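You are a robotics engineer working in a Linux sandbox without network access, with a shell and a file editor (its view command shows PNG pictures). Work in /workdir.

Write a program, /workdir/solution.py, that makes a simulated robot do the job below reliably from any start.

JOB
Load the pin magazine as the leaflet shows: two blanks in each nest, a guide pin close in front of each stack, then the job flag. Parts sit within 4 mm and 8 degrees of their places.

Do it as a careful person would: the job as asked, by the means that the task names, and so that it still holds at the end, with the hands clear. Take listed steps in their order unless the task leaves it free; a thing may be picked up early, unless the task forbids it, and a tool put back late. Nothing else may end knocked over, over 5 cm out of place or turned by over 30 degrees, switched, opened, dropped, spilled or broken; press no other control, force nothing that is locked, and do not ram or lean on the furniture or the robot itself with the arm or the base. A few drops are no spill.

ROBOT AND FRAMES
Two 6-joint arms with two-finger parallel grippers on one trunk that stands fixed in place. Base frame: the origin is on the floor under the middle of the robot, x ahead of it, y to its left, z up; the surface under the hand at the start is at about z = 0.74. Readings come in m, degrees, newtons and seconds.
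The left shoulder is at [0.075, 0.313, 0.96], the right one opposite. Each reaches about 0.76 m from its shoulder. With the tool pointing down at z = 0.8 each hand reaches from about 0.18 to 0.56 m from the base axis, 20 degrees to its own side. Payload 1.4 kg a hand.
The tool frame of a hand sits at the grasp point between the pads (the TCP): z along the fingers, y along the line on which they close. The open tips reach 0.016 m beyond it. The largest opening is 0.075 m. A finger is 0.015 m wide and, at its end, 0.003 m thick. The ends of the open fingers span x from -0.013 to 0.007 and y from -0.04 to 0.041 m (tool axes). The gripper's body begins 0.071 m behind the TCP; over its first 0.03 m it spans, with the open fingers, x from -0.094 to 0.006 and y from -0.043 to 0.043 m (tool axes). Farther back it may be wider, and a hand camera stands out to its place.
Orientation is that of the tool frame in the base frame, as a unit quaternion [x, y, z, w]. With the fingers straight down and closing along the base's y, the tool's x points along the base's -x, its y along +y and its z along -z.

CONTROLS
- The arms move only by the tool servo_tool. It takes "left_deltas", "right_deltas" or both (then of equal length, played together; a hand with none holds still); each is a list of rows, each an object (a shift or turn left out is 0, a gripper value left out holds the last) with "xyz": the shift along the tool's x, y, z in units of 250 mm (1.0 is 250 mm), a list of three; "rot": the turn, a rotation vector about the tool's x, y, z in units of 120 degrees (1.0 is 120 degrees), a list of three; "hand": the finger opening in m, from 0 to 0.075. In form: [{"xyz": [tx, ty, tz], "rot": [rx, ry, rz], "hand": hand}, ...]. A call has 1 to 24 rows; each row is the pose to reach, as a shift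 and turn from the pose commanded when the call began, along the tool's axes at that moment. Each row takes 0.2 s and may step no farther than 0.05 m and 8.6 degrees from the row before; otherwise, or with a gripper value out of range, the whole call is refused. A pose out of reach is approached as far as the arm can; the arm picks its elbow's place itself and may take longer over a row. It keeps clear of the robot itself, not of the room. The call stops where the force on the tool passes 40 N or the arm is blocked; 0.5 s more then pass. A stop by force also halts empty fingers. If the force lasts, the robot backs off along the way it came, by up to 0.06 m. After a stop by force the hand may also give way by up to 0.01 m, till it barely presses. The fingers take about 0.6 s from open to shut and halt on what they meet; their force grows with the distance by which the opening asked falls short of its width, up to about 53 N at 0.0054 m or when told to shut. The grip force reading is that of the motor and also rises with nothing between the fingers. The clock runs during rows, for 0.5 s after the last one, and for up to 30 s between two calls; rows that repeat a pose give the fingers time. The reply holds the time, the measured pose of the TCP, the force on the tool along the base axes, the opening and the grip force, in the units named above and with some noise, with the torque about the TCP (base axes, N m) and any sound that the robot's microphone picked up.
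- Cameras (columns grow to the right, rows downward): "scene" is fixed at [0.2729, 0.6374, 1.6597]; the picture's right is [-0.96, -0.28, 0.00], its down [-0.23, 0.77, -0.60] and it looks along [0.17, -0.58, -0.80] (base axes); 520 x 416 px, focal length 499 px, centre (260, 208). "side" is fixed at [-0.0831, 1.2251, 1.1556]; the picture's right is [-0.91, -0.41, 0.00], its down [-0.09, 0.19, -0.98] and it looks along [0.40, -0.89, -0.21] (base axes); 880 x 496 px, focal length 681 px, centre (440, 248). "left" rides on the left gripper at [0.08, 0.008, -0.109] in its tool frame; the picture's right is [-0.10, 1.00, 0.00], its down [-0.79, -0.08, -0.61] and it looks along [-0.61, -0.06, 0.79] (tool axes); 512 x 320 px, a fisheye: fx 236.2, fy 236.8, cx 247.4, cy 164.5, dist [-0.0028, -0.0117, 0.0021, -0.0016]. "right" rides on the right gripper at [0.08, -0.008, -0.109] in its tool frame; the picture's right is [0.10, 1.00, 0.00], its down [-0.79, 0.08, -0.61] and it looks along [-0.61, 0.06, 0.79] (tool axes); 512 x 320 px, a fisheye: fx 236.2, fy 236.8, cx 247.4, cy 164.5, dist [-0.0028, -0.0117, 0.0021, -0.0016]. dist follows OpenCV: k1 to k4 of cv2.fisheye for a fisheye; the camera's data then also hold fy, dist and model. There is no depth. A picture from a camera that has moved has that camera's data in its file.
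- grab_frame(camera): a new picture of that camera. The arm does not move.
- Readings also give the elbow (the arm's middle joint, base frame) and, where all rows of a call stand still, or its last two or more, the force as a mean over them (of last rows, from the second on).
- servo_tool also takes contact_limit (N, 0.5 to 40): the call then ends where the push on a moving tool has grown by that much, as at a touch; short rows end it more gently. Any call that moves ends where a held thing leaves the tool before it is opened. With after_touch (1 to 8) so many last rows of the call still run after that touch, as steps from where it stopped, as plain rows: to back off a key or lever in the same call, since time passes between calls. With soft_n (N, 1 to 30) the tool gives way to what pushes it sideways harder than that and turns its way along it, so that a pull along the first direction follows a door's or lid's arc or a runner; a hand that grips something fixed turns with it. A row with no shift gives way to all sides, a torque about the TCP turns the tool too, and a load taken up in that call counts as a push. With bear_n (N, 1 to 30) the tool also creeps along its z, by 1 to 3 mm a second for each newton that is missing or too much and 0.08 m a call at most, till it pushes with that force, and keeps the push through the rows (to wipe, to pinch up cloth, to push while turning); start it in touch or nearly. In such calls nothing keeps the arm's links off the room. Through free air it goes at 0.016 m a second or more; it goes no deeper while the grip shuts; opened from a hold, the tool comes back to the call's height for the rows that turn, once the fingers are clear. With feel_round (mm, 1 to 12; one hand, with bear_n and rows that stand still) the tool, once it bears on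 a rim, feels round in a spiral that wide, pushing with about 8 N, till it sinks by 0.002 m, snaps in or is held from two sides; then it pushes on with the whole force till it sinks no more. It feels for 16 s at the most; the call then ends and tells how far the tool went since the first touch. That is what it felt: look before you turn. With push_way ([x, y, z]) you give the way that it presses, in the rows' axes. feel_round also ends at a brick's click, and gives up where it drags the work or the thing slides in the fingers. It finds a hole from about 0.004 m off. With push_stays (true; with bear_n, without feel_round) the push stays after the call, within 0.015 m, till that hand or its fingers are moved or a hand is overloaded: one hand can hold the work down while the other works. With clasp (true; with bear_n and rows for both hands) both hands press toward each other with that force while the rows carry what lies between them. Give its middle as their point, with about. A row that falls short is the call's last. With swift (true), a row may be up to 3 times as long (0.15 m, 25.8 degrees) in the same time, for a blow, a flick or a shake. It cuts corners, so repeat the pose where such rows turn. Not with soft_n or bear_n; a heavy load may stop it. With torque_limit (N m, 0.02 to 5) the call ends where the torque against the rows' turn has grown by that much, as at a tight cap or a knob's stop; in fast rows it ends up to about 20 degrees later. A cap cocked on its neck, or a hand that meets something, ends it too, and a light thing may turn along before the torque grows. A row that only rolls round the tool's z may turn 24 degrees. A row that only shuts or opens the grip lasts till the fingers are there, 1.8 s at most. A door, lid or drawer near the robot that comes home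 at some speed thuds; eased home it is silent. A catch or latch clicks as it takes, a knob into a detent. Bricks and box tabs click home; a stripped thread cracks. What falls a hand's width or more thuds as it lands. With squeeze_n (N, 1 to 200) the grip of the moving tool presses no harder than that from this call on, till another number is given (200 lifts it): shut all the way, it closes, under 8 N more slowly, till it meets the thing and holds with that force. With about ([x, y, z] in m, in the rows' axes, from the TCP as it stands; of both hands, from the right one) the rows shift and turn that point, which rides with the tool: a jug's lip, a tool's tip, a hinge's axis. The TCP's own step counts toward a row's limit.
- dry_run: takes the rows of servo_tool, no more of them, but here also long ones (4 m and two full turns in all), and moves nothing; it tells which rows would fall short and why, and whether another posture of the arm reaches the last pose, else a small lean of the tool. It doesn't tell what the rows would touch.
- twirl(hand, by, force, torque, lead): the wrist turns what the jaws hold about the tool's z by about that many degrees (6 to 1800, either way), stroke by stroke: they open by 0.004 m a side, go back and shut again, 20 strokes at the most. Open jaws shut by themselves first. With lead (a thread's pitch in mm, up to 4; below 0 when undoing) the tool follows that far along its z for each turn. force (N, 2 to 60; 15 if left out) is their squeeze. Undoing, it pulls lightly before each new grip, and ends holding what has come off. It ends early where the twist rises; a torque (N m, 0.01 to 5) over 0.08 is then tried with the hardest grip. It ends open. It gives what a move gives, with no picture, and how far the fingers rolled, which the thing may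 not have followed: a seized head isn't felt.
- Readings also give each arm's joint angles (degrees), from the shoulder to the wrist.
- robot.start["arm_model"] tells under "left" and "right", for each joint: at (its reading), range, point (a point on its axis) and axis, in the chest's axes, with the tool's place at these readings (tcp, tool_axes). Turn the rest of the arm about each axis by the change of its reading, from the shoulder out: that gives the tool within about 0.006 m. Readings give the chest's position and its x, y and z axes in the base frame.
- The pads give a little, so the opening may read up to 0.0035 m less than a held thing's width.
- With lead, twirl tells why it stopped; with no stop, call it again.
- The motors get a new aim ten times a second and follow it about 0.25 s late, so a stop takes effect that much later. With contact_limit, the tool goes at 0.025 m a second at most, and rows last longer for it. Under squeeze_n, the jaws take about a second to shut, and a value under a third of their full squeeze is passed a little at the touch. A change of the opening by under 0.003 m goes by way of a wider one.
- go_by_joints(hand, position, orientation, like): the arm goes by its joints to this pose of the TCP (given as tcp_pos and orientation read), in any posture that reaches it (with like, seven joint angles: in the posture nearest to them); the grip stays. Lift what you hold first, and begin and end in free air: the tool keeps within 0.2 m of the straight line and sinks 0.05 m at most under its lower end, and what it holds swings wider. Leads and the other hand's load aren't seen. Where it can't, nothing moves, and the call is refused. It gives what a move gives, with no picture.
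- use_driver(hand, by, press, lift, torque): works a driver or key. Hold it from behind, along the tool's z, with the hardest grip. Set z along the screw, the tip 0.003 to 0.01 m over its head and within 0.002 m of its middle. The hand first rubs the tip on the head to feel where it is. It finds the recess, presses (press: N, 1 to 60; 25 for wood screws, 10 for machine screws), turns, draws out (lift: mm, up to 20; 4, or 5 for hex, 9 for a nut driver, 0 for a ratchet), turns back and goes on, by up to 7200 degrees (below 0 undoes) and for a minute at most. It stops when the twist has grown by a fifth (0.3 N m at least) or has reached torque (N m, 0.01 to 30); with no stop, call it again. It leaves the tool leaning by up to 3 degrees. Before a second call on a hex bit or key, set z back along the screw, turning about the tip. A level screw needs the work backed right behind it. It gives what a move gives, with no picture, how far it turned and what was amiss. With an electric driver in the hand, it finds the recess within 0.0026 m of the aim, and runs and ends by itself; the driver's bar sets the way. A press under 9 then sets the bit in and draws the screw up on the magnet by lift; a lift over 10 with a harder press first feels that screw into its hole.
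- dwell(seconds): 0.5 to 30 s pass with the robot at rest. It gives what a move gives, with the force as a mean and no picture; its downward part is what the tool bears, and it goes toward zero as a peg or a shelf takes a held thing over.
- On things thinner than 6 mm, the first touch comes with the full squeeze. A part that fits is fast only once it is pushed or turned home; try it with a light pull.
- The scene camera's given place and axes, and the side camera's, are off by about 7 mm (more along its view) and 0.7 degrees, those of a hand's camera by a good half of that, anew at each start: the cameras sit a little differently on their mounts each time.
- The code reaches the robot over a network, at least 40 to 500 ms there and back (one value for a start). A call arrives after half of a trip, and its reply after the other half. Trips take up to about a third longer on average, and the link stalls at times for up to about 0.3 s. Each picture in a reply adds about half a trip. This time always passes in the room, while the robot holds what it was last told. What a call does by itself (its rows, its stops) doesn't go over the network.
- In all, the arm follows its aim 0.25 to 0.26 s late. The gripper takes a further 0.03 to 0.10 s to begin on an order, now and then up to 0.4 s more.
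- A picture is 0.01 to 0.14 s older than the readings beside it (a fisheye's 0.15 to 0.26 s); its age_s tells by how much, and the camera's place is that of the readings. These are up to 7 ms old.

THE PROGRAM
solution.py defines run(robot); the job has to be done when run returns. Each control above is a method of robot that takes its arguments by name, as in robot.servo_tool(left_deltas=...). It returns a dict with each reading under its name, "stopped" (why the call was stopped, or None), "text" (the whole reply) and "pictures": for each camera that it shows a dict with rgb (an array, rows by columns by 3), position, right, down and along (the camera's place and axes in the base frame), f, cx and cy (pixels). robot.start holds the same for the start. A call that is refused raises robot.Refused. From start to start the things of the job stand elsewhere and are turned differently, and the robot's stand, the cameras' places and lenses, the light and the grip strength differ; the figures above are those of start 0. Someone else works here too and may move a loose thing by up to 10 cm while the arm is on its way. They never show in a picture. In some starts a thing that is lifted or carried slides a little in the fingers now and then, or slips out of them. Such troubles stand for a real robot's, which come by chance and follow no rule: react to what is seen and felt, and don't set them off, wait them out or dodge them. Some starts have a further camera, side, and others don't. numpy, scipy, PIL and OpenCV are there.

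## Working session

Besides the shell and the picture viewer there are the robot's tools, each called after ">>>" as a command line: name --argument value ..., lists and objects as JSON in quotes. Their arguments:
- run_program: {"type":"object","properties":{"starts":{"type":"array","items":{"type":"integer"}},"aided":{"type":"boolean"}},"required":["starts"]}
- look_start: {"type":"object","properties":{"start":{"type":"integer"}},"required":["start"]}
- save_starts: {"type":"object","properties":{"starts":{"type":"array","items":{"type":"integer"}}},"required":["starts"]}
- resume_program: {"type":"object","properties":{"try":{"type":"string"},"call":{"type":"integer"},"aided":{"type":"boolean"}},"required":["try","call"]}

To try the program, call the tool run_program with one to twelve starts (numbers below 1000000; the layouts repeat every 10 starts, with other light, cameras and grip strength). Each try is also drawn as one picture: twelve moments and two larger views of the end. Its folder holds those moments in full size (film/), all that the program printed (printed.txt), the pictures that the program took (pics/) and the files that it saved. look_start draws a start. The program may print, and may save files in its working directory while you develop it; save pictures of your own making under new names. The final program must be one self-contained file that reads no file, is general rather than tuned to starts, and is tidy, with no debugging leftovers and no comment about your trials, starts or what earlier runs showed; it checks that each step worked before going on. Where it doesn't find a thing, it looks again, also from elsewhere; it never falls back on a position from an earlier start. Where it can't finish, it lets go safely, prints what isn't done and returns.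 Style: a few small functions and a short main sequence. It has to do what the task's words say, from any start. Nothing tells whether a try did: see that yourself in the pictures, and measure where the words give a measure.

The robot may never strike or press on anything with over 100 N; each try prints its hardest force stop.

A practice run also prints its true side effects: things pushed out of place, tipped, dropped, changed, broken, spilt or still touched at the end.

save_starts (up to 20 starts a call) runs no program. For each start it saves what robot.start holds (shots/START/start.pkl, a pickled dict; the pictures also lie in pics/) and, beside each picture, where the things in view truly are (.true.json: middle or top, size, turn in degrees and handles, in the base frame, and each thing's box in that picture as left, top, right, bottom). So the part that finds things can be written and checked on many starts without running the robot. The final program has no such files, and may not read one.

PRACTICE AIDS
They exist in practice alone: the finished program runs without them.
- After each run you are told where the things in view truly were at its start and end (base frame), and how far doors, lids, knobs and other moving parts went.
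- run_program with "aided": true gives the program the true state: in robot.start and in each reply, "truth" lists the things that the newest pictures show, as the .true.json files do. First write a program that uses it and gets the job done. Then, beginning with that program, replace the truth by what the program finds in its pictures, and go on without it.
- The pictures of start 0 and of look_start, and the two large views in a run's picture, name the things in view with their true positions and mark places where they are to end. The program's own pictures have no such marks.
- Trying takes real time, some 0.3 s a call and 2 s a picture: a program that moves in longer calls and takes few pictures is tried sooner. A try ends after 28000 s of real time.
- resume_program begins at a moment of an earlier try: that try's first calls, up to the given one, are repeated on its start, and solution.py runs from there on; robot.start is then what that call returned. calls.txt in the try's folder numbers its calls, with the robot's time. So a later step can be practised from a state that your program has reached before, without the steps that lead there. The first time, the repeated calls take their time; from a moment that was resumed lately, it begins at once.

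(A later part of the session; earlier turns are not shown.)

>>> run_program --starts '[62,68,72,73,74,75,77,78]' --aided true

```text
start 62: the program ran to its end; ended at 818 s after 463 calls; force stops 0; side effects: none; picture: runs/031_start62/film.png
truly, at the start (base frame, m): pin magazine middle [0.461, -0.067, 0.789], turned -160.0 degrees; large blank middle [0.657, -0.24, 0.756], turned -127.0 degrees; large blank middle [0.614, -0.502, 0.756], turned -57.0 degrees; small blank middle [0.485, -0.282, 0.756], turned -143.0 degrees; small blank middle [0.7, -0.329, 0.756], turned -69.0 degrees; small blank middle [0.551, -0.226, 0.756], turned -48.0 degrees; small blank middle [0.538, -0.425, 0.756], turned -48.0 degrees; large blank middle [0.705, -0.412, 0.756], turned 3.0 degrees; large blank middle [0.621, -0.4, 0.756], turned 32.0 degrees; guide pin middle [0.426, 0.29, 0.792], turned -56.0 degrees; guide pin middle [0.451, 0.252, 0.792], turned -56.0 degrees; guide pin middle [0.476, 0.215, 0.792], turned -56.0 degrees; guide pin middle [0.468, 0.318, 0.792], turned -56.0 degrees; job flag middle [0.518, 0.243, 0.781], turned -56.0 degrees; pin rack middle [0.472, 0.266, 0.753], turned -56.0 degrees
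truly, at the end (base frame, m): pin magazine middle [0.461, -0.067, 0.789], turned -160.0 degrees; large blank middle [0.587, -0.032, 0.812], turned -137.0 degrees; large blank middle [0.344, -0.123, 0.78], turned -96.0 degrees; small blank middle [0.509, -0.071, 0.78], turned -32.0 degrees; small blank middle [0.428, -0.101, 0.812], turned -128.0 degrees; small blank middle [0.509, -0.071, 0.812], turned -28.0 degrees; small blank middle [0.428, -0.101, 0.78], turned -18.0 degrees; large blank middle [0.344, -0.123, 0.812], turned -36.0 degrees; large blank middle [0.586, -0.033, 0.78], turned 5.0 degrees; guide pin middle [0.333, -0.092, 0.792], turned -129.0 degrees; guide pin middle [0.5, -0.047, 0.792], turned -120.0 degrees; guide pin middle [0.419, -0.077, 0.792], turned -119.0 degrees; guide pin middle [0.575, -0.003, 0.792], turned -130.0 degrees; job flag middle [0.449, -0.035, 0.781], turned -160.0 degrees
Setback: the large blank is not where it was.
Setback: the guide pin is not where it was.
The magazine is loaded.

start 68: the program ran to its end; ended at 862 s after 471 calls; force stops 0; side effects: none; picture: runs/031_start68/film.png
truly, at the start (base frame, m): pin magazine middle [0.495, -0.06, 0.789], turned -153.0 degrees; large blank middle [0.385, -0.257, 0.756], turned -102.0 degrees; large blank middle [0.565, -0.432, 0.756], turned -111.0 degrees; small blank middle [0.495, -0.276, 0.756], turned 64.0 degrees; small blank middle [0.66, -0.243, 0.756], turned -37.0 degrees; small blank middle [0.555, -0.257, 0.756], turned 7.0 degrees; small blank middle [0.391, -0.338, 0.756], turned 20.0 degrees; large blank middle [0.654, -0.352, 0.756], turned -9.0 degrees; large blank middle [0.572, -0.325, 0.756], turned 1.0 degrees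; guide pin middle [0.567, 0.394, 0.792], turned -101.0 degrees; guide pin middle [0.558, 0.35, 0.792], turned -101.0 degrees; guide pin middle [0.549, 0.306, 0.792], turned -101.0 degrees; guide pin middle [0.616, 0.384, 0.792], turned -101.0 degrees; job flag middle [0.598, 0.296, 0.781], turned -101.0 degrees; pin rack middle [0.582, 0.345, 0.753], turned -101.0 degrees
truly, at the end (base frame, m): pin magazine middle [0.495, -0.06, 0.789], turned -153.0 degrees; large blank middle [0.616, -0.012, 0.78], turned -86.0 degrees; large blank middle [0.384, -0.128, 0.78], turned -154.0 degrees; small blank middle [0.465, -0.098, 0.812], turned 171.0 degrees; small blank middle [0.543, -0.058, 0.78], turned -40.0 degrees; small blank middle [0.542, -0.058, 0.812], turned 4.0 degrees; small blank middle [0.465, -0.098, 0.78], turned 137.0 degrees; large blank middle [0.615, -0.013, 0.812], turned 7.0 degrees; large blank middle [0.384, -0.128, 0.812], turned -72.0 degrees; guide pin middle [0.37, -0.099, 0.792], turned -173.0 degrees; guide pin middle [0.454, -0.075, 0.792], turned -173.0 degrees; guide pin middle [0.531, -0.036, 0.792], turned -164.0 degrees; guide pin middle [0.601, 0.016, 0.792], turned -173.0 degrees; job flag middle [0.479, -0.029, 0.781], turned -153.0 degrees
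The magazine is loaded.

start 72: the program ran to its end; ended at 808 s after 458 calls; force stops 0; side effects: none; picture: runs/031_start72/film.png
truly, at the start (base frame, m): pin magazine middle [0.461, -0.067, 0.789], turned -160.0 degrees; large blank middle [0.657, -0.24, 0.756], turned -127.0 degrees; large blank middle [0.614, -0.502, 0.756], turned -57.0 degrees; small blank middle [0.485, -0.282, 0.756], turned -143.0 degrees; small blank middle [0.7, -0.329, 0.756], turned -69.0 degrees; small blank middle [0.551, -0.226, 0.756], turned -48.0 degrees; small blank middle [0.538, -0.425, 0.756], turned -48.0 degrees; large blank middle [0.705, -0.412, 0.756], turned 3.0 degrees; large blank middle [0.621, -0.4, 0.756], turned 32.0 degrees; guide pin middle [0.426, 0.29, 0.792], turned -56.0 degrees; guide pin middle [0.451, 0.252, 0.792], turned -56.0 degrees; guide pin middle [0.476, 0.215, 0.792], turned -56.0 degrees; guide pin middle [0.468, 0.318, 0.792], turned -56.0 degrees; job flag middle [0.518, 0.243, 0.781], turned -56.0 degrees; pin rack middle [0.472, 0.266, 0.753], turned -56.0 degrees
truly, at the end (base frame, m): pin magazine middle [0.461, -0.067, 0.789], turned -160.0 degrees; large blank middle [0.586, -0.033, 0.812], turned -137.0 degrees; large blank middle [0.345, -0.122, 0.78], turned -97.0 degrees; small blank middle [0.509, -0.071, 0.78], turned -32.0 degrees; small blank middle [0.428, -0.1, 0.812], turned -128.0 degrees; small blank middle [0.509, -0.071, 0.812], turned -28.0 degrees; small blank middle [0.428, -0.101, 0.78], turned 52.0 degrees; large blank middle [0.344, -0.123, 0.812], turned -36.0 degrees; large blank middle [0.586, -0.033, 0.78], turned 43.0 degrees; guide pin middle [0.333, -0.092, 0.792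], turned -129.0 degrees; guide pin middle [0.5, -0.047, 0.792], turned -120.0 degrees; guide pin middle [0.419, -0.077, 0.792], turned -120.0 degrees; guide pin middle [0.575, -0.002, 0.792], turned -129.0 degrees; job flag middle [0.449, -0.035, 0.781], turned -160.0 degrees
Setback: the small blank is not where it was.
The magazine is loaded.

start 73: the program ran to its end; ended at 895 s after 565 calls; force stops 0; side effects: none; picture: runs/031_start73/film.png
truly, at the start (base frame, m): pin magazine middle [0.53, 0.138, 0.789], turned -8.0 degrees; large blank middle [0.42, 0.013, 0.756], turned -98.0 degrees; large blank middle [0.67, -0.291, 0.756], turned -72.0 degrees; small blank middle [0.437, -0.08, 0.756], turned 37.0 degrees; small blank middle [0.719, -0.105, 0.756], turned -70.0 degrees; small blank middle [0.639, -0.059, 0.756], turned -24.0 degrees; small blank middle [0.486, -0.289, 0.756], turned 41.0 degrees; large blank middle [0.705, -0.209, 0.756], turned 21.0 degrees; large blank middle [0.525, -0.116, 0.756], turned 17.0 degrees; guide pin middle [0.5, 0.541, 0.792], turned -102.0 degrees; guide pin middle [0.49, 0.497, 0.792], turned -102.0 degrees; guide pin middle [0.481, 0.453, 0.792], turned -102.0 degrees; guide pin middle [0.548, 0.53, 0.792], turned -102.0 degrees; job flag middle [0.53, 0.442, 0.781], turned -102.0 degrees; pin rack middle [0.515, 0.492, 0.753], turned -102.0 degrees
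truly, at the end (base frame, m): pin magazine middle [0.53, 0.138, 0.789], turned -8.0 degrees; large blank middle [0.659, 0.13, 0.78], turned -27.0 degrees; large blank middle [0.404, 0.168, 0.812], turned 12.0 degrees; small blank middle [0.576, 0.151, 0.78], turned 102.0 degrees; small blank middle [0.576, 0.152, 0.812], turned -13.0 degrees; small blank middle [0.489, 0.163, 0.78], turned 41.0 degrees; small blank middle [0.49, 0.164, 0.812], turned 146.0 degrees; large blank middle [0.659, 0.131, 0.812], turned 77.0 degrees; large blank middle [0.404, 0.168, 0.78], turned 80.0 degrees; guide pin middle [0.572, 0.127, 0.792], turned 142.0 degrees; guide pin middle [0.487, 0.139, 0.792], turned -68.0 degrees; guide pin middle [0.655, 0.099, 0.792], turned 152.0 degrees; guide pin middle [0.399, 0.135, 0.792], turned 133.0 degrees; job flag middle [0.525, 0.104, 0.781], turned -8.0 degrees
Setback: the small blank does not show clearly.
The magazine is loaded.

start 74: the program ran to its end; ended at 437 s after 192 calls; force stops 0; side effects: none; picture: runs/031_start74/film.png
truly, at the start (base frame, m): pin magazine middle [0.531, -0.073, 0.789], turned -72.0 degrees; large blank middle [0.506, -0.316, 0.756], turned -86.0 degrees; large blank middle [0.696, -0.495, 0.756], turned -178.0 degrees; small blank middle [0.433, -0.359, 0.756], turned -63.0 degrees; small blank middle [0.717, -0.265, 0.756], turned -21.0 degrees; small blank middle [0.732, -0.188, 0.756], turned -44.0 degrees; small blank middle [0.523, -0.412, 0.756], turned -21.0 degrees; large blank middle [0.797, -0.378, 0.756], turned 13.0 degrees; large blank middle [0.687, -0.419, 0.756], turned 16.0 degrees; guide pin middle [0.466, 0.303, 0.792], turned -100.0 degrees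; guide pin middle [0.458, 0.259, 0.792], turned -100.0 degrees; guide pin middle [0.45, 0.214, 0.792], turned -100.0 degrees; guide pin middle [0.515, 0.294, 0.792], turned -100.0 degrees; job flag middle [0.499, 0.205, 0.781], turned -100.0 degrees; pin rack middle [0.482, 0.254, 0.753], turned -100.0 degrees
truly, at the end (base frame, m): pin magazine middle [0.531, -0.073, 0.789], turned -72.0 degrees; large blank middle [0.5, 0.052, 0.78], turned -68.0 degrees; large blank middle [0.5, 0.052, 0.812], turned -140.0 degrees; small blank middle [0.563, -0.108, 0.78], turned -5.0 degrees; small blank middle [0.717, -0.265, 0.756], turned -21.0 degrees; small blank middle [0.732, -0.188, 0.756], turned -44.0 degrees; small blank middle [0.536, -0.026, 0.78], turned 7.0 degrees; large blank middle [0.789, -0.272, 0.756], turned -2.0 degrees; large blank middle [0.582, -0.193, 0.78], turned 65.0 degrees; guide pin middle [0.466, 0.303, 0.792], turned -100.0 degrees; guide pin middle [0.458, 0.259, 0.792], turned -100.0 degrees; guide pin middle [0.45, 0.214, 0.792], turned -100.0 degrees; guide pin middle [0.515, 0.294, 0.792], turned -100.0 degrees; job flag middle [0.499, 0.205, 0.781], turned -100.0 degrees
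gs a large blank to its place.
Setback: no grip brings a large blank to its place.
Setback: no grip brings a large blank to its place.
Setback: no grip brings a large blank to its place.
Setback: no grip brings a large blank to its place.
Setback: no grip brings a large blank to its place.
Setback: no grip brings a large blank to its place.
Setback: no grip brings a large blank to its place.
Not done: the upper blank of nest 4, the upper blank of nest 2, the upper blank of nest 3, the guide pin of nest 1, the guide pin of nest 4, the guide pin of nest 2, the guide pin of nest 3, the job flag.

start 75: the program ran to its end; ended at 700 s after 397 calls; force stops 0; side effects: none; picture: runs/031_start75/film.png
truly, at the start (base frame, m): pin magazine middle [0.533, 0.086, 0.789], turned -31.0 degrees; large blank middle [0.545, -0.142, 0.756], turned -91.0 degrees; large blank middle [0.642, -0.412, 0.756], turned -124.0 degrees; small blank middle [0.439, -0.232, 0.756], turned 47.0 degrees; small blank middle [0.681, -0.096, 0.756], turned -21.0 degrees; small blank middle [0.571, -0.253, 0.756], turned -42.0 degrees; small blank middle [0.403, -0.3, 0.756], turned -18.0 degrees; large blank middle [0.751, -0.213, 0.756], turned 11.0 degrees; large blank middle [0.659, -0.314, 0.756], turned 41.0 degrees; guide pin middle [0.494, 0.42, 0.792], turned -73.0 degrees; guide pin middle [0.507, 0.377, 0.792], turned -73.0 degrees; guide pin middle [0.52, 0.334, 0.792], turned -73.0 degrees; guide pin middle [0.541, 0.434, 0.792], turned -73.0 degrees; job flag middle [0.568, 0.348, 0.781], turned -73.0 degrees; pin rack middle [0.531, 0.384, 0.753], turned -73.0 degrees
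truly, at the end (base frame, m): pin magazine middle [0.533, 0.086, 0.789], turned -31.0 degrees; large blank middle [0.429, 0.161, 0.78], turned -52.0 degrees; large blank middle [0.428, 0.161, 0.812], turned -54.0 degrees; small blank middle [0.507, 0.125, 0.812], turned 57.0 degrees; small blank middle [0.507, 0.126, 0.78], turned 19.0 degrees; small blank middle [0.581, 0.082, 0.78], turned -22.0 degrees; small blank middle [0.581, 0.082, 0.812], turned -18.0 degrees; large blank middle [0.65, 0.03, 0.812], turned 51.0 degrees; large blank middle [0.65, 0.03, 0.78], turned 92.0 degrees; guide pin middle [0.412, 0.134, 0.792], turned -31.0 degrees; guide pin middle [0.568, 0.06, 0.792], turned -50.0 degrees; guide pin middle [0.494, 0.104, 0.792], turned -20.0 degrees; guide pin middle [0.633, 0.002, 0.792], turned -161.0 degrees; job flag middle [0.515, 0.056, 0.781], turned -31.0 degrees
The magazine is loaded.

start 77: the program ran to its end; ended at 999 s after 633 calls; force stops 0; side effects: none; picture: runs/031_start77/film.png
truly, at the start (base frame, m): pin magazine middle [0.494, 0.183, 0.789], turned 7.0 degrees; large blank middle [0.671, -0.02, 0.756], turned -95.0 degrees; large blank middle [0.616, -0.286, 0.756], turned -92.0 degrees; small blank middle [0.462, -0.12, 0.756], turned 166.0 degrees; small blank middle [0.602, -0.006, 0.756], turned -84.0 degrees; small blank middle [0.677, -0.103, 0.756], turned -38.0 degrees; small blank middle [0.537, -0.278, 0.756], turned -20.0 degrees; large blank middle [0.732, -0.232, 0.756], turned 37.0 degrees; large blank middle [0.624, -0.194, 0.756], turned 30.0 degrees; guide pin middle [0.504, 0.473, 0.792], turned -119.0 degrees; guide pin middle [0.482, 0.434, 0.792], turned -119.0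 degrees; guide pin middle [0.46, 0.395, 0.792], turned -119.0 degrees; guide pin middle [0.548, 0.449, 0.792], turned -119.0 degrees; job flag middle [0.504, 0.37, 0.781], turned -119.0 degrees; pin rack middle [0.504, 0.422, 0.753], turned -119.0 degrees
truly, at the end (base frame, m): pin magazine middle [0.494, 0.183, 0.789], turned 7.0 degrees; large blank middle [0.62, 0.208, 0.78], turned -149.0 degrees; large blank middle [0.364, 0.178, 0.812], turned 4.0 degrees; small blank middle [0.534, 0.208, 0.812], turned -167.0 degrees; small blank middle [0.45, 0.197, 0.812], turned -5.0 degrees; small blank middle [0.45, 0.197, 0.78], turned 37.0 degrees; small blank middle [0.534, 0.207, 0.78], turned 68.0 degrees; large blank middle [0.621, 0.209, 0.812], turned 164.0 degrees; large blank middle [0.365, 0.178, 0.78], turned 116.0 degrees; guide pin middle [0.452, 0.172, 0.792], turned 147.0 degrees; guide pin middle [0.369, 0.146, 0.792], turned 136.0 degrees; guide pin middle [0.537, 0.182, 0.792], turned 148.0 degrees; guide pin middle [0.625, 0.177, 0.792], turned 156.0 degrees; job flag middle [0.498, 0.148, 0.781], turned 7.0 degrees
The magazine is loaded.

start 78: the program ran to its end; ended at 1342 s after 653 calls; force stops 0; side effects: none; picture: runs/031_start78/film.png
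truly, at the start (base frame, m): pin magazine middle [0.495, -0.06, 0.789], turned -153.0 degrees; large blank middle [0.385, -0.257, 0.756], turned -102.0 degrees; large blank middle [0.565, -0.432, 0.756], turned -111.0 degrees; small blank middle [0.495, -0.276, 0.756], turned 64.0 degrees; small blank middle [0.66, -0.243, 0.756], turned -37.0 degrees; small blank middle [0.555, -0.257, 0.756], turned 7.0 degrees; small blank middle [0.391, -0.338, 0.756], turned 20.0 degrees; large blank middle [0.654, -0.352, 0.756], turned -9.0 degrees; large blank middle [0.572, -0.325, 0.756], turned 1.0 degrees; guide pin middle [0.567, 0.394, 0.792], turned -101.0 degrees; guide pin middle [0.558, 0.35, 0.792], turned -101.0 degrees; guide pin middle [0.549, 0.306, 0.792], turned -101.0 degrees; guide pin middle [0.616, 0.384, 0.792], turned -101.0 degrees; job flag middle [0.598, 0.296, 0.781], turned -101.0 degrees; pin rack middle [0.582, 0.345, 0.753], turned -101.0 degrees
truly, at the end (base frame, m): pin magazine middle [0.495, -0.061, 0.789], turned -153.0 degrees; large blank middle [0.616, -0.012, 0.78], turned -85.0 degrees; large blank middle [0.385, -0.129, 0.78], turned -153.0 degrees; small blank middle [0.465, -0.098, 0.78], turned 171.0 degrees; small blank middle [0.542, -0.059, 0.812], turned -40.0 degrees; small blank middle [0.466, -0.098, 0.812], turned 34.0 degrees; small blank middle [0.542, -0.059, 0.78], turned 17.0 degrees; large blank middle [0.615, -0.013, 0.812], turned 7.0 degrees; large blank middle [0.385, -0.128, 0.812], turned 50.0 degrees; guide pin middle [0.37, -0.1, 0.792], turned -173.0 degrees; guide pin middle [0.454, -0.075, 0.792], turned -173.0 degrees; guide pin middle [0.531, -0.037, 0.792], turned 179.0 degrees; guide pin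 middle [0.601, 0.016, 0.792], turned -173.0 degrees; job flag middle [0.479, -0.03, 0.781], turned -153.0 degrees
Setback: the right hand stays 7 mm off its goal.
Setback: the right hand stays 18 mm off its goal.
Setback: the right hand stays 20 mm off its goal.
Setback: no grip brings a large blank to its place.
Setback: the left arm stopped: stopped in row 7 (left hand): the held thing left the tool; the commanded pose is now the measured one.
Setback: the guide pin is no longer between the fingers.
The magazine is loaded.
```

```bash
cd /workdir && ls && wc -l src/* && cat src/4_plan.py
```

```text
L1.py
build.py
dbg.py
dev.py
dr.py
ed.py
ev.sh
fall.py
fits.pkl
fits2.pkl
kin.py
lay.py
lg.sh
lib0.py
lib1.py
mont.py
mont2.py
obs.pkl
ov.py
pas.py
pics
rp.py
runs
seen.pkl
sheet.py
shots
solution.py
src
src_v1
src_v2
src_v3
src_v4
src_v5
st.py
start0
t1.py
t10.py
t11.py
t12.py
t13.py
t14.py
t15.py
t16.py
t17.py
t18.py
t19.py
t2.py
t20.py
t21.py
t22.py
t23.py
t24.py
t25.py
t26.py
t27.py
t28.py
t29.py
t3.py
t30.py
t31.py
t32.py
t33.py
t34.py
t35.py
t4.py
t5.py
t6.py
t7.py
t8.py
t9.py
tf.py
tf2.py
tf3.py
th.py
tm.py
tp.py
tp2.py
tq.py
tq2.py
ts.py
v
vis0.py
vis1.py
x1.py
x2.py
x3.py
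x4.py
x5.py
x6.py
z.py
zc.py
zm.py
  315 src/1_geometry.py
  589 src/2_vision.py
  249 src/3_arm.py
  208 src/4_plan.py
  357 src/5_job.py
 1718 total

# ---------------------------------------------------------------- choosing grips

# Start and end are the part's poses on its parent and on the seat's; grip is the tool's pose on the part.
Move = namedtuple("Move", "cost arm part grip start seat end slides", defaults=(False,))
# Start is the tool's pose from the part's place, sweep the changes of the joints, end the part's pose after it.
Nudge = namedtuple("Nudge", "cost arm part start sweep end")

PITCHES, LYING_PITCHES = (0, 12, 24, 35, 45, 52, 56, 59, 61, 63), (35, 45, 56, 59, 63, 75, 90, 105, 120, 135, 145)
SPINS = frame(turn=np.outer(np.arange(0, 360, 10) * DEG, UP))
PICK_GAP, RELEASE_GAP = 20 * MM, 9 * MM
BRUSH = 5 * MM  # round a lying part the open fingertips may brush the ground
RELAY_COST = 4
EASY_MARGINS, LIMIT_COSTS = np.array([15, 15, 25, 15, 15, 15]) * DEG, np.array([1, 1, 3, 1, 1, 1])


def width_of(shape, grip):
    solid = shape.solids[-1]
    return 2 * (solid.half[0] if solid.is_round else solid.half @ abs(grip[:2, 1]).round())


def jaw_points(shape, grip, gap):
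    """Points on the hand as it opens by the gap round a part."""
    width = width_of(shape, grip)
    return np.vstack([hand_points(width + gap), finger_points(width, 1), finger_points(width, -1)])


def grips_of(shape, lying=False, pasts=(6,)):
    """Costs and poses of the tool on a part, with the fingertips some mm past its axis."""
    rolls = (0,) if shape is not FLAG else (-90, 90) if lying else (0, 90, 180, 270)
    flips = (0, 180) if lying and shape is FLAG else (0,)
    heights = shape.tip_heights + (55, 40) * (lying and shape is PIN)
    costs, grips = [], []
    for roll, flip, pitch, (shallow, height), past in product(
            rolls, flips, np.array(LYING_PITCHES if lying else PITCHES) * DEG, enumerate(heights), pasts):
        turn = hand_turn(0, pitch) @ frame(turn=flip * DEG * UP)
        corners = apply(turn, TIP_CORNERS)
        grip = shifted(turn, (past * MM - corners[:, 0].max(), 0, height * MM - corners[:, 2].min()))
        costs.append(0.7 * shallow + min(3 * (pitch - 32 * DEG) ** 2, 1) + (pasts[0] - past) / 3)
        grips.append(frame(turn=roll * DEG * UP) @ grip)
    return np.array(costs), np.array(grips)


def faces_foot(grips):
    """Whether grips let a part be stood up while the camera watches its foot."""
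    return (grips[:, 2, 2] < -0.3) & (grips[:, 2, 0] < 0.3)


def likenesses(shape, pose):
    """Costs and poses that all describe a part as the given pose does."""
    poses = pose[None] if shape is FLAG else pose @ SPINS
    if is_lying(pose) and shape is not FLAG:
        poses = np.vstack([poses, poses @ frame(shape.solids[0].height * UP, np.pi * X)])
    return 20 * poses[:, 2, 1] ** 2 * (shape is not FLAG), poses


def ends_of(seat):
    """Costs and poses in which a part may be let go at a seat."""
    costs, poses = likenesses(seat.shape, seat.pose)
    if seat.shape is FLAG:
        return np.array([0, 3.0 * RELAY_COST]), seat.pose @ SPINS[::len(SPINS) // 2]
    if in_hole(seat):
        return costs, shifted(poses, 6 * MM * UP)
    if not is_blank(seat.shape) or seat.parent.shape is not MAGAZINE:
        return costs, poses
    rim, ways = seat.shape.solids[0].half[0] * X, [(0, 0, 0), (2, 0, 7), (5, 7, 7), (7, 13, 0)]
    poses = [shifted(poses @ frame(-rim, -lean * DEG * Y) @ frame(rim), -short * MM * Y) for _, short, lean in ways]
    return np.repeat([way[0] for way in ways], len(costs)), np.vstack(poses)


def reach_cost(arm, tools):
    """How near each pose brings the arm to its joint limits; infinite if out of reach."""
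    costs = np.full(tools.shape[:-2], np.inf)
    near = norm(level(place_of(tools) - 0.16 * tools[..., :3, 2]) - arm.linkage.base, axis=-1) < 0.62
    near &= tools[..., 2, 2] < -0.2
    if near.any():
        angles = arm.solve(tools[near])
        miss = norm(pose_gap(tools[near], arm.poses_at(angles)) / spread(1, 1), axis=-1)
        margin = np.minimum(angles - arm.linkage.low, arm.linkage.high - angles)
        strain = ramp(margin, EASY_MARGINS, 0) ** 2 @ LIMIT_COSTS + 0.1 * angles[:, 5] ** 2
        costs[near] = np.where(miss < 1, strain, np.inf)
    return costs


def room_cost(clearance):
    return np.where(clearance > MM, 6 * MM / np.clip(clearance, MM, 12 * MM) - 0.5, np.inf)


def best_holds(arm, shape, grips, parent, choices, gap, skip, shifts=np.zeros((1, 3))):
    """For each grip, the cost and the pose of the part that suits the arm best among the choices."""
    lying = is_lying(choices[1][0])
    tools = shifted((parent.pose @ choices[1] @ grips[:, None])[:, :, None], shifts + lying * BRUSH * UP)
    costs = np.where(lying | faces_foot(grips)[:, None], choices[0] + reach_cost(arm, tools).max(2), np.inf)
    for grip, row, row_tools in zip(grips, costs, tools):
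        points, best = jaw_points(shape, grip, gap), np.inf
        for batch in np.array_split(np.argsort(row), 1 + len(row) // 12):
            batch = batch[row[batch] < best]
            if len(batch):
                row[batch] += room_cost(arm.scene.clearance(row_tools[batch], points, skip).min(1))
                best = min(best, row[batch].min())
    return costs.min(1), choices[1][costs.argmin(1)]


def free_spots(scene, count):
    """Places on the table with room round them, within reach of both arms."""
    spots = lattice(np.arange(0.3, 0.58, 0.025), np.arange(-0.35, 0.36, 0.025), [TABLE])
    room = scene.distance(spots + 0.01 * UP, enough=0.11)
    reach = np.max([norm(level(spots) - arm.linkage.base, axis=1) for arm in scene.arms], 0)
    score, found = np.where(room > 0.055, 3 * room - reach, -np.inf), []
    while len(found) < count and score.max() > -np.inf:
        found.append(spots[score.argmax()])
        score[norm(spots - found[-1], axis=1) < 0.08] = -np.inf
    return found


def side_seats(scene, part):
    """Free places where a part can be set down to be gripped anew."""
    shape, spots = part.shape, free_spots(scene, 6)
    poses = [frame(spot) for spot in spots if is_blank(shape)]
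    if is_lying(part.pose):
        poses += [frame(spot, yaw * DEG * UP) @ laid_down(shape)
                  for spot, yaw in product(spots[:4], range(0, 360 if shape is FLAG else 180, 45))]
    return ([Seat("a free spot", shape, scene.table, pose) for pose in poses]
            + [seat for seat in scene.hole_seats(shape) if scene.is_free(seat, [part], 4 * MM)])


def stack_of(scene, part):
    """The part, with the blank that it stands on or that stands on it."""
    return [body for body in scene.bodies if body is part
            or body.shape is part.shape and norm(level(place_of(body.pose - part.pose))) < 3 * MM]


def slides(scene, part, seat):
    """Moves that shift a standing blank a short way; for that the very fingertips will do."""
    costs, grips = grips_of(part.shape, pasts=(6, 0))
    shift = level(place_of(seat.parent.pose @ seat.pose - part.pose))
    for arm in scene.arms:
        holds = best_holds(arm, part.shape, grips, part.parent, likenesses(part.shape, part.local), RELEASE_GAP,
                           stack_of(scene, part), np.outer([0, 1], shift))
        for cost, grip, start in zip(costs + holds[0], grips, holds[1]):
            end = inv(seat.parent.pose) @ shifted(part.parent.pose @ start, shift)
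            yield Move(cost, arm, part, grip, start, seat, end, True)


def nudges(scene, part):
    """Turns of the wrist that sweep a far blank nearer with the edge of one finger. The hand is rolled for
    that: with the camera underneath it could not be held flat enough."""
    place, radius = place_of(part.pose), part.shape.solids[0].half[0]
    arm = min(scene.arms, key=lambda arm: norm(place - arm.linkage.base))
    for pitch, roll, side, hook in product((60, 70, 78), (60, 85), (-1, 1), (-5, 0, 8, 16)):
        axes = frame(turn=(bearing(place - arm.linkage.base) + side * hook * DEG) * UP)
        hand = hand_turn(0, pitch * DEG) @ frame(turn=side * roll * DEG * UP) @ frame(side * WIDEST / 2 * Y - TIP)
        tips = lattice(np.arange(5, 18, 2) * MM, [-side * (radius + 5 * MM)], [19 * MM])
        starts = axes @ shifted(hand, tips)
        costs = 4 * RELAY_COST - 0.3 * (hook + tips[:, 0] / MM) + reach_cost(arm, shifted(starts, place))
        start, sweep = starts[costs.argmin()], np.outer(np.arange(0, 21, 2) * -side * DEG, np.eye(6)[4])
        tools = arm.poses_at(arm.solve(shifted(start, place)) + sweep)
        passed = level(place_of(tools @ inv(start) @ axes @ frame((10 * MM, -side * 5 * MM, 0)))) + TABLE * UP
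        room = min(scene.clearance(tools, hand_points(WIDEST), [part]).min(),
                   scene.distance(passed + 0.01 * UP, [part], 0.05).min() - radius)
        yield Nudge(costs.min() + room_cost(room - 3 * MM), arm, part, start, sweep, frame(passed[-1]))


def carries(scene, parts, seat):
    """Rounds of moves for like parts: to the seat if there is one, to a side seat, and nearer to an arm."""
    shape, lying, held = parts[0].shape, is_lying(parts[0].pose), parts[0].parent in scene.arms
    costs, grips = grips_of(shape, lying, (3.5,) if lying and not is_blank(shape) else (6,))
    if held:
        costs, grips = np.r_[0, costs], np.vstack([inv(parts[0].local)[None], grips])
        picks = {(parts[0].parent, parts[0]): (np.r_[0, np.inf + costs[1:]], [None] * len(grips))}
    else:
        picks = {(arm, part): best_holds(arm, shape, grips, part.parent, likenesses(shape, resting(part)),
                                         PICK_GAP, [part]) for arm, part in product(scene.arms, parts)}

    def ends(goal, gap):
        skip = parts if len(parts) == 1 else []
        return {arm: best_holds(arm, shape, grips, goal.parent, ends_of(goal), gap, skip) for arm in scene.arms}

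    def moves(goal, goal_ends, extra):
        return [Move(cost, arm, part, grip, start, goal, end) for (arm, part), (pick, starts) in picks.items()
                for cost, grip, start, end in zip(costs + pick + goal_ends[arm][0] + extra, grips, starts,
                                                  goal_ends[arm][1])]

    final = ends(seat, RELEASE_GAP) if seat else dict.fromkeys(scene.arms, (0, None))
    yield moves(seat, final, 0) if seat else []
    found = []
    for side_seat in side_seats(scene, parts[0]):
        between = ends(side_seat, PICK_GAP)
        # From a lying seat it is enough that the part can be stood up.
        enough = np.where(is_lying(side_seat.pose) & faces_foot(grips), 3 * RELAY_COST, np.inf)
        onward = min((costs + between[arm][0] + np.minimum(final[arm][0], enough)).min() for arm in scene.arms)
        found += moves(side_seat, between, RELAY_COST + onward)
    yield [move for move in found if scene.is_free(move.seat, [move.part])]
    if is_blank(shape) and not lying:
        near = [part for (_, part), (pick, _) in picks.items() if pick.min() < 1]
        yield [move for part in parts if part not in near for move in nudges(scene, part)]


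def cheapest(rounds, random, variety):
    """The best move from rounds of ever more roundabout ones; variety keeps a failed move from being repeated."""
    best = None
    for moves in rounds:
        moves = [move._replace(cost=move.cost + variety * random.random()) for move in moves if move.cost < np.inf]
        best = min(moves + [best] * bool(best), key=lambda move: move.cost, default=None)
        if best and best.cost < RELAY_COST + 1:
            break
    return best
```

```bash
cd /workdir && cat src/5_job.py
```

```text
# ---------------------------------------------------------------- the job

TRIES = 12
# Views of the magazine: how far along it, from what distance, at what pitch and swing of the hand.
BEARINGS = ((0, 0.34, 15, 0), (0, 0.3, 40, 0), (0.08, 0.26, 25, 35), (-0.08, 0.26, 25, -35))
# Views of the table: the bearing from the left arm's base, the distance from it and the pitch of the hand.
SWEEP = ((-25, 0.5, 15), (10, 0.5, 15), (-5, 0.64, 30), (-50, 0.42, 5), (40, 0.42, 5), (-5, 0.36, 0))
# Aims for a hole, in mm ahead of the hand: under load the foot of a pin skates away from it.
PECKS = (-0.5, -1.2, 0.2, -2, 1, -3)


def tool_for(move, front, lift, ahead=0):
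    """The tool's pose that holds the part some mm in front of its end, above it and ahead of the hand."""
    tool = move.end @ inv(move.part.local)
    shift = np.array([0, -front, lift]) + ahead * np.cross(tool[:3, 1], UP)
    return move.seat.parent.pose @ shifted(tool, shift * MM)


class Loader:
    def __init__(self, robot):
        self.scene = Scene(robot)
        self.arms = self.scene.arms
        self.troubles = (Setback, robot.Refused)
        self.tries = Counter()

    @property
    def held(self):
        return [arm.held for arm in self.arms if arm.held]

    def attempt(self, step, *arguments):
        try:
            step(*arguments)
        except self.troubles as trouble:
            DBG("SETBACK", step.__name__, trouble)  #D
            print(f"Setback: {trouble}.")
            return False
        return True

    def make_way(self, arm=None):
        for other in self.arms:
            if other is not arm:
                other.park()

    def look(self, arm, *wanted, again=True):
        """Take a picture with a hand and sight what it shows; tells whether the wanted things were found."""
        scene, view = self.scene, arm.view()
        near = sorted(scene.bodies, key=lambda body: norm(place_of(body.pose) - place_of(arm.pose)))
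        wanted = [body for body in wanted if body.shape]
        loose = [body for body in near if body in wanted or body.parent is scene.table]
        found = {body: scene.track(view, body, body in loose, 0.5 if body in wanted else 0.8)
                 for body in dict.fromkeys([scene.magazine, scene.rack, *wanted, *near[:7]]) if body in near}
        lost = [body for body in loose if body.misses >= 2 and body not in self.held]
        if any(body.parent is scene.rack for body in lost) and not found[scene.rack]:
            lost = [scene.rack]
        for body in lost:
            DBG("LOST", body.shape.name)  #D
            body.lose()
        gone = [body.shape.name for body in wanted if body not in scene.bodies]
        scene.survey(view)
        if gone:
            raise Setback(f"the {gone[0]} is not where it was")
        DBG("look", arm.side, DBG.true(scene, wanted[0]) if wanted else "", "F", arm.force)  #D
        if again and any(found[body] is False for body in wanted):
            scene.belief.widen(arm.slack, 3 * SLACK)
            return self.look(arm, *wanted, again=False)
        return all(found[body] for body in wanted)

    def look_at(self, arm, point, distance, pitch, swing=0, wanted=()):
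        self.make_way(arm)
        arm.face(point, distance, pitch * DEG, swing * DEG)
        self.look(arm, *wanted)

    def visit(self, body, swing=0):
        """Look with the nearer hand at where a body is, or last was."""
        point = level(place_of(body.pose)) + (TABLE + 0.03) * UP
        arm = min(self.arms, key=lambda arm: norm(point - arm.linkage.base))
        pitch = np.interp(norm(level(point) - arm.linkage.base), (0.35, 0.7), (0, 35))
        self.attempt(self.look_at, arm, point, 0.28, pitch, swing, [body] * (body in self.scene.bodies))

    def look_from_afar(self):
        scene = self.scene
        self.make_way()
        for name in scene.cameras:
            view = scene.fixed_view(name)
            for body in scene.bodies:
                scene.sight(view, body, 0.75)
            scene.survey(view)
        DBG("survey", len(scene.missing))  #D

    def search(self, wanted):
        """Look for wanted things that are missing: where they last were, all over the table, and from afar."""
        for swing, body in product((0, 35, -35), wanted):
            if not body.parent and body.was_seen:
                self.visit(body, swing)
        for views, arm in product((SWEEP[:2], SWEEP[2:]), self.arms):
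            for angle, distance, pitch in views:
                if not all(body.parent for body in wanted):
                    base = arm.linkage.base
                    point = base + distance * heading(np.sign(base[1]) * angle * DEG) + TABLE * UP
                    self.attempt(self.look_at, arm, point, 0.32, pitch)
        if not all(body.parent for body in wanted):
            self.look_from_afar()

    def get_bearings(self):
        """Find the things, and learn the errors of each arm from several views of the magazine."""
        magazine = self.scene.magazine
        self.look_from_afar()
        for arm, (along, distance, pitch, swing) in product(self.arms, BEARINGS):
            self.search([magazine])
            if not magazine.parent:
                raise Setback("the magazine is nowhere to be seen")
            self.attempt(self.look_at, arm, place_of(magazine.pose @ frame((along, 0, 0.03))), distance, pitch, swing)
            if not swing:
                arm.sight_fingers(arm.view())
        self.search(self.scene.things)

    def home_in(self, arm, wanted, goal_now, tolerance, point=PAD):
        """Creep and look by turns until a picture confirms that the tool is at the goal."""
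        for _ in range(4):
            arm.settle(goal_now(), tolerance, point)
            seen = self.look(arm, *wanted)
            off = norm(apply(goal_now() - arm.pose, point[None])[0, :2])
            if seen and off < 1.6 * tolerance:
                return
        if off > 3 * tolerance:
            raise Setback(f"the {arm.side} hand stays {off / MM:.0f} mm off its goal")

    def check_room(self, move, tool, gap):
        points, skip = jaw_points(move.part.shape, move.grip, gap), stack_of(self.scene, move.part)
        if self.scene.clearance(tool, points, skip) < -2 * MM - BRUSH * is_lying(move.start):
            raise Setback("something is in the hand's way")

    def approach(self, arm, part, goal_now, opening):
        """Bring the opened hand to a pose just over a part, and make sure that the part is there."""
        arm.cross_to(goal_now())
        arm.grip(opening)
        self.look(arm, part)
        arm.line(goal_now())
        if not self.look(arm, part):
            part.lose()
            raise Setback(f"the {part.shape.name} does not show clearly")

    def grasp(self, move):
        arm, part, grip = move.arm, move.part, move.grip
        part.put(part.parent, move.start, 0.6 * looseness(part, move.start))
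        width, gap = width_of(part.shape, grip), RELEASE_GAP if move.slides else PICK_GAP
        top = apply(part.pose, shape_points(part.shape))[:, 2].max()
        over = (top - apply(part.pose @ grip, TIP_CORNERS)[:, 2].min() + 14 * MM) * UP
        self.approach(arm, part, lambda: shifted(part.pose @ grip, over), width + gap)
        self.check_room(move, part.pose @ grip, gap)
        arm.settle(shifted(part.pose @ grip, over), gap / 7)
        arm.line(part.pose @ grip, 0.01)
        self.home_in(arm, [part], lambda: part.pose @ grip, 1.2 * MM)
        arm.grip(0)
        DBG("closed", arm.opening, arm.force)  #D
        if not 0.8 * width - 2 * MM < arm.opening < width + 2 * MM:
            shut = arm.opening
            part.lose()
            arm.grip(width + gap)
            raise Setback(f"the fingers shut to {shut / MM:.0f} mm on a {part.shape.name}")
        play = pose_of(*twist_of(inv(arm.pose) @ part.pose @ grip) * [1, 0, 1, 0, 1, 0])
        part.put(arm, play @ inv(grip), (1 + is_lying(part.pose)) * spread((1.2, 0.5, 1.2), (0.4, 0.8, 0.4)))
        arm.load = part.shape.weight

    def bring(self, move, stand_off, hover):
        """Carry the part through the air till it hovers just in front of its seat."""
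        arm, wanted = move.arm, [move.part, move.seat.parent]
        arm.line(shifted(arm.pose, 35 * MM * UP), 0.007)
        arm.cross_to(tool_for(move, stand_off, hover))
        self.look(arm, *wanted)
        if not self.scene.is_free(move.seat):
            raise Setback("something is in the part's way")
        arm.line(tool_for(move, stand_off, hover + 8), 0.015)
        self.look(arm, *wanted)
        arm.line(tool_for(move, stand_off / 4, hover + 2), 0.008)

    def line_up(self, move, tolerance, *offsets):
        self.home_in(move.arm, [move.part, move.seat.parent], lambda: tool_for(move, *offsets), tolerance,
                     place_of(move.part.local))

    def set_down(self, move):
        """Lower the part with a small push backward, so that a blank lies against its fixed pins."""
        if move.slides:
            move.arm.line(tool_for(move, 1.5, 3), 0.005, free=False)
        else:
            self.bring(move, 20, 3)
        self.line_up(move, MM, 1.5, 3)
        move.arm.line(tool_for(move, -2, 1), 0.002, free=False)
        move.arm.load = 0
        move.arm.line(tool_for(move, -2, -1), 0.002, free=False)

    def insert(self, move):
        """Lower a pin or the flag into its hole; if it catches on the rim, lift it and aim a little aside."""
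        arm, part, plate = move.arm, move.part, move.seat.parent
        rim = PLATE - move.end[2, 3] / MM

        def depth():
            self.look(arm, part, plate)
            DBG("depth", ahead, place_of(inv(plate.pose @ move.seat.pose) @ part.pose) / MM + [0, 0, HOLE_FLOOR - PLATE])  #D
            return PLATE - (inv(plate.pose) @ part.pose)[2, 3] / MM

        self.bring(move, 8, rim + 5)
        for ahead in PECKS:
            self.line_up(move, 0.8 * MM, 0, rim + 5, ahead)
            for push in (0, 2.5):
                arm.line(tool_for(move, 0, rim - 4, ahead), 0.003, free=False, push=push)
            if depth() > 1.5:
                arm.line(tool_for(move, 0, 0), 0.003, free=False)
                if depth() > 6.5:
                    return
            arm.line(tool_for(move, 0, rim + 7), 0.005, free=False)
            self.scene.belief.widen(part.slot, spread(0, (0, 1.5, 0)))
            self.look(arm, part, plate)
        raise Setback(f"the {part.shape.name} does not go into its hole")

    def let_go(self, move):
        arm, part, seat = move.arm, move.part, move.seat
        stands = is_blank(part.shape) and not is_lying(seat.pose)
        rest = shifted(seat.pose, stands * level(place_of(inv(seat.parent.pose) @ part.pose - seat.pose)))
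        width = width_of(part.shape, inv(part.local))
        part.put(seat.parent, rest, 0.6 * looseness(seat, rest) + in_hole(seat) * spread(2.5 * UP, 0))
        arm.grip(width + RELEASE_GAP)
        arm.load = 0
        arm.line(shifted(arm.pose, 0.04 * UP - 4 * MM * seat.parent.pose[:3, 1]), 0.008)
        self.look(arm, part)

    def carry(self, move):
        DBG("MOVE", move.seat.name, move.arm.side, round(move.cost, 1), "slide" * move.slides, "pitch", round(np.degrees(np.arccos(-move.grip[2, 2]))), "spin", round(wrapped(bearing(move.end[:3, 1]) - np.pi) / DEG), "tip", apply(move.grip, TIP[None])[0] * 1e3, "off", place_of(move.end - move.seat.pose) * 1e3)  #D
        self.make_way(move.arm)
        if not move.arm.held:
            self.grasp(move)
        if in_hole(move.seat):
            self.insert(move)
        else:
            self.set_down(move)
        self.let_go(move)

    def nudge(self, move):
        arm, part = move.arm, move.part
        DBG("MOVE nudge", arm.side, round(move.cost, 1), "pitch", round(np.degrees(np.arccos(-move.start[2, 2]))), "roll", round(np.degrees(np.arcsin(move.start[2, 1]))), place_of(move.end - part.pose) / MM)  #D

        def start(lift=0.0):
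            return shifted(move.start, place_of(part.pose) + lift * UP)

        self.make_way(arm)
        self.approach(arm, part, lambda: start(0.03), WIDEST)
        arm.settle(start(0.03), 3 * MM, tries=3)
        arm.line(start(), 0.005)
        arm.settle(start(), 2 * MM, tries=3)
        arm.follow(arm.angles + move.sweep, free=False)
        arm.line(shifted(arm.pose, 0.04 * UP), 0.008)
        part.put(None, move.end, 0)
        self.look(arm)
        self.search([part])
        DBG("nudged", place_of(part.pose - move.end) / MM)  #D

    def put_aside(self):
        for part, spot in zip(self.held, free_spots(self.scene, 1)):
            part.parent.lay_down(spot)

    def parts_for(self, seat):
        """The parts to choose from: what is held, what is nearly in place, what is astray, or the spare ones."""
        scene = self.scene
        if self.held or scene.occupant(seat)[0]:
            return self.held or [scene.occupant(seat)[0]]
        seated = [scene.occupant(other)[0] for other in scene.seats]
        spare = [body for body in scene.bodies if body.shape is seat.shape and body not in seated]
        astray = [body for body in spare if is_lying(body.pose)
                  or body.parent is not scene.rack and body.pose[2, 3] > TABLE + 3 * MM]
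        if not spare or not scene.magazine.parent:
            raise Setback(f"no {seat.shape.name} is in sight" if scene.magazine.parent else "the magazine is gone")
        return astray[:1] or spare

    def moves_for(self, parts, seat):
        scene = self.scene
        there = scene.occupant(seat)[0] if seat else None
        if parts == [there] and is_blank(seat.shape):
            return [slides(scene, there, seat)]
        fits = seat and parts[0].shape is seat.shape and there in (None, parts[0])
        return carries(scene, parts, seat if fits else None)

    def work_on(self, seat):
        """Make one move toward filling a seat; without a seat, put aside what is held."""
        DBG.states[DBG.n] = dump_state(self)  #D
        variety = 0.5 * max(self.tries[seat.name] - 3, 0) if seat else 2
        parts = self.parts_for(seat)
        move = cheapest(self.moves_for(parts, seat), self.scene.belief.random, variety)
        if not move:
            self.put_aside()
            for part in parts:
                self.visit(part)
            raise Setback(f"no grip brings a {parts[0].shape.name} to its place")
        if isinstance(move, Nudge):
            self.nudge(move)
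        else:
            self.carry(move)

    def recover(self):
        """After a setback, feel what is still held and look for what is missing."""
        for part in self.held:
            arm = part.parent
            if not self.attempt(arm.grip, 0) and arm.opening < EMPTY:
                part.lose()
        self.search(self.scene.things)

    def open_seats(self, current=None):
        """The seats whose part is not in place; the current one is judged more strictly at first."""
        return [seat for seat in self.scene.seats if self.scene.occupant(seat)[1]
                > (min(0.4 + 0.1 * self.tries[seat.name], 0.9) if seat is current else 0.9)]

    def inspect(self):
        """Look over the loaded magazine with both hands; a part that neither finds counts as missing."""
        scene = self.scene
        parts = [body for body in scene.bodies if body.shape.tip_heights]
        for body in parts:
            body.misses = 0
        for arm in self.arms:
            self.make_way(arm)
            arm.face(place_of(scene.magazine.pose) + 0.05 * UP, 0.28, 25 * DEG)
            view = arm.view()
            for body in scene.bodies:
                scene.track(view, body, False)
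            DBG("inspect", [body.misses for body in parts])  #D
        for body in parts:
            DBG("final", body.shape.name, DBG.true(scene, body))  #D
            if body.misses == len(self.arms):
                body.lose()

    def load(self):
        seat = None
        while seats := self.open_seats(seat):
            seat = seats[0]
            self.tries[seat.name] += 1
            if self.tries[seat.name] > TRIES:
                return
            if not self.attempt(self.work_on, seat):
                self.attempt(self.recover)
            if not self.open_seats(seat):
                self.attempt(self.inspect)

    def finish(self):
        """Put down what is held, clear the hands away and report."""
        for _ in range(2):
            if self.held and not self.attempt(self.work_on, None):
                self.attempt(self.recover)
        self.attempt(self.put_aside)
        self.attempt(self.make_way)
        left = [seat.name for seat in self.open_seats()]
        print(f"Not done: {', '.join(left)}." if left else "The magazine is loaded.")


def run(robot):
    loader = Loader(robot)
    if loader.attempt(loader.get_bearings):
        loader.load()
    loader.finish()
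```

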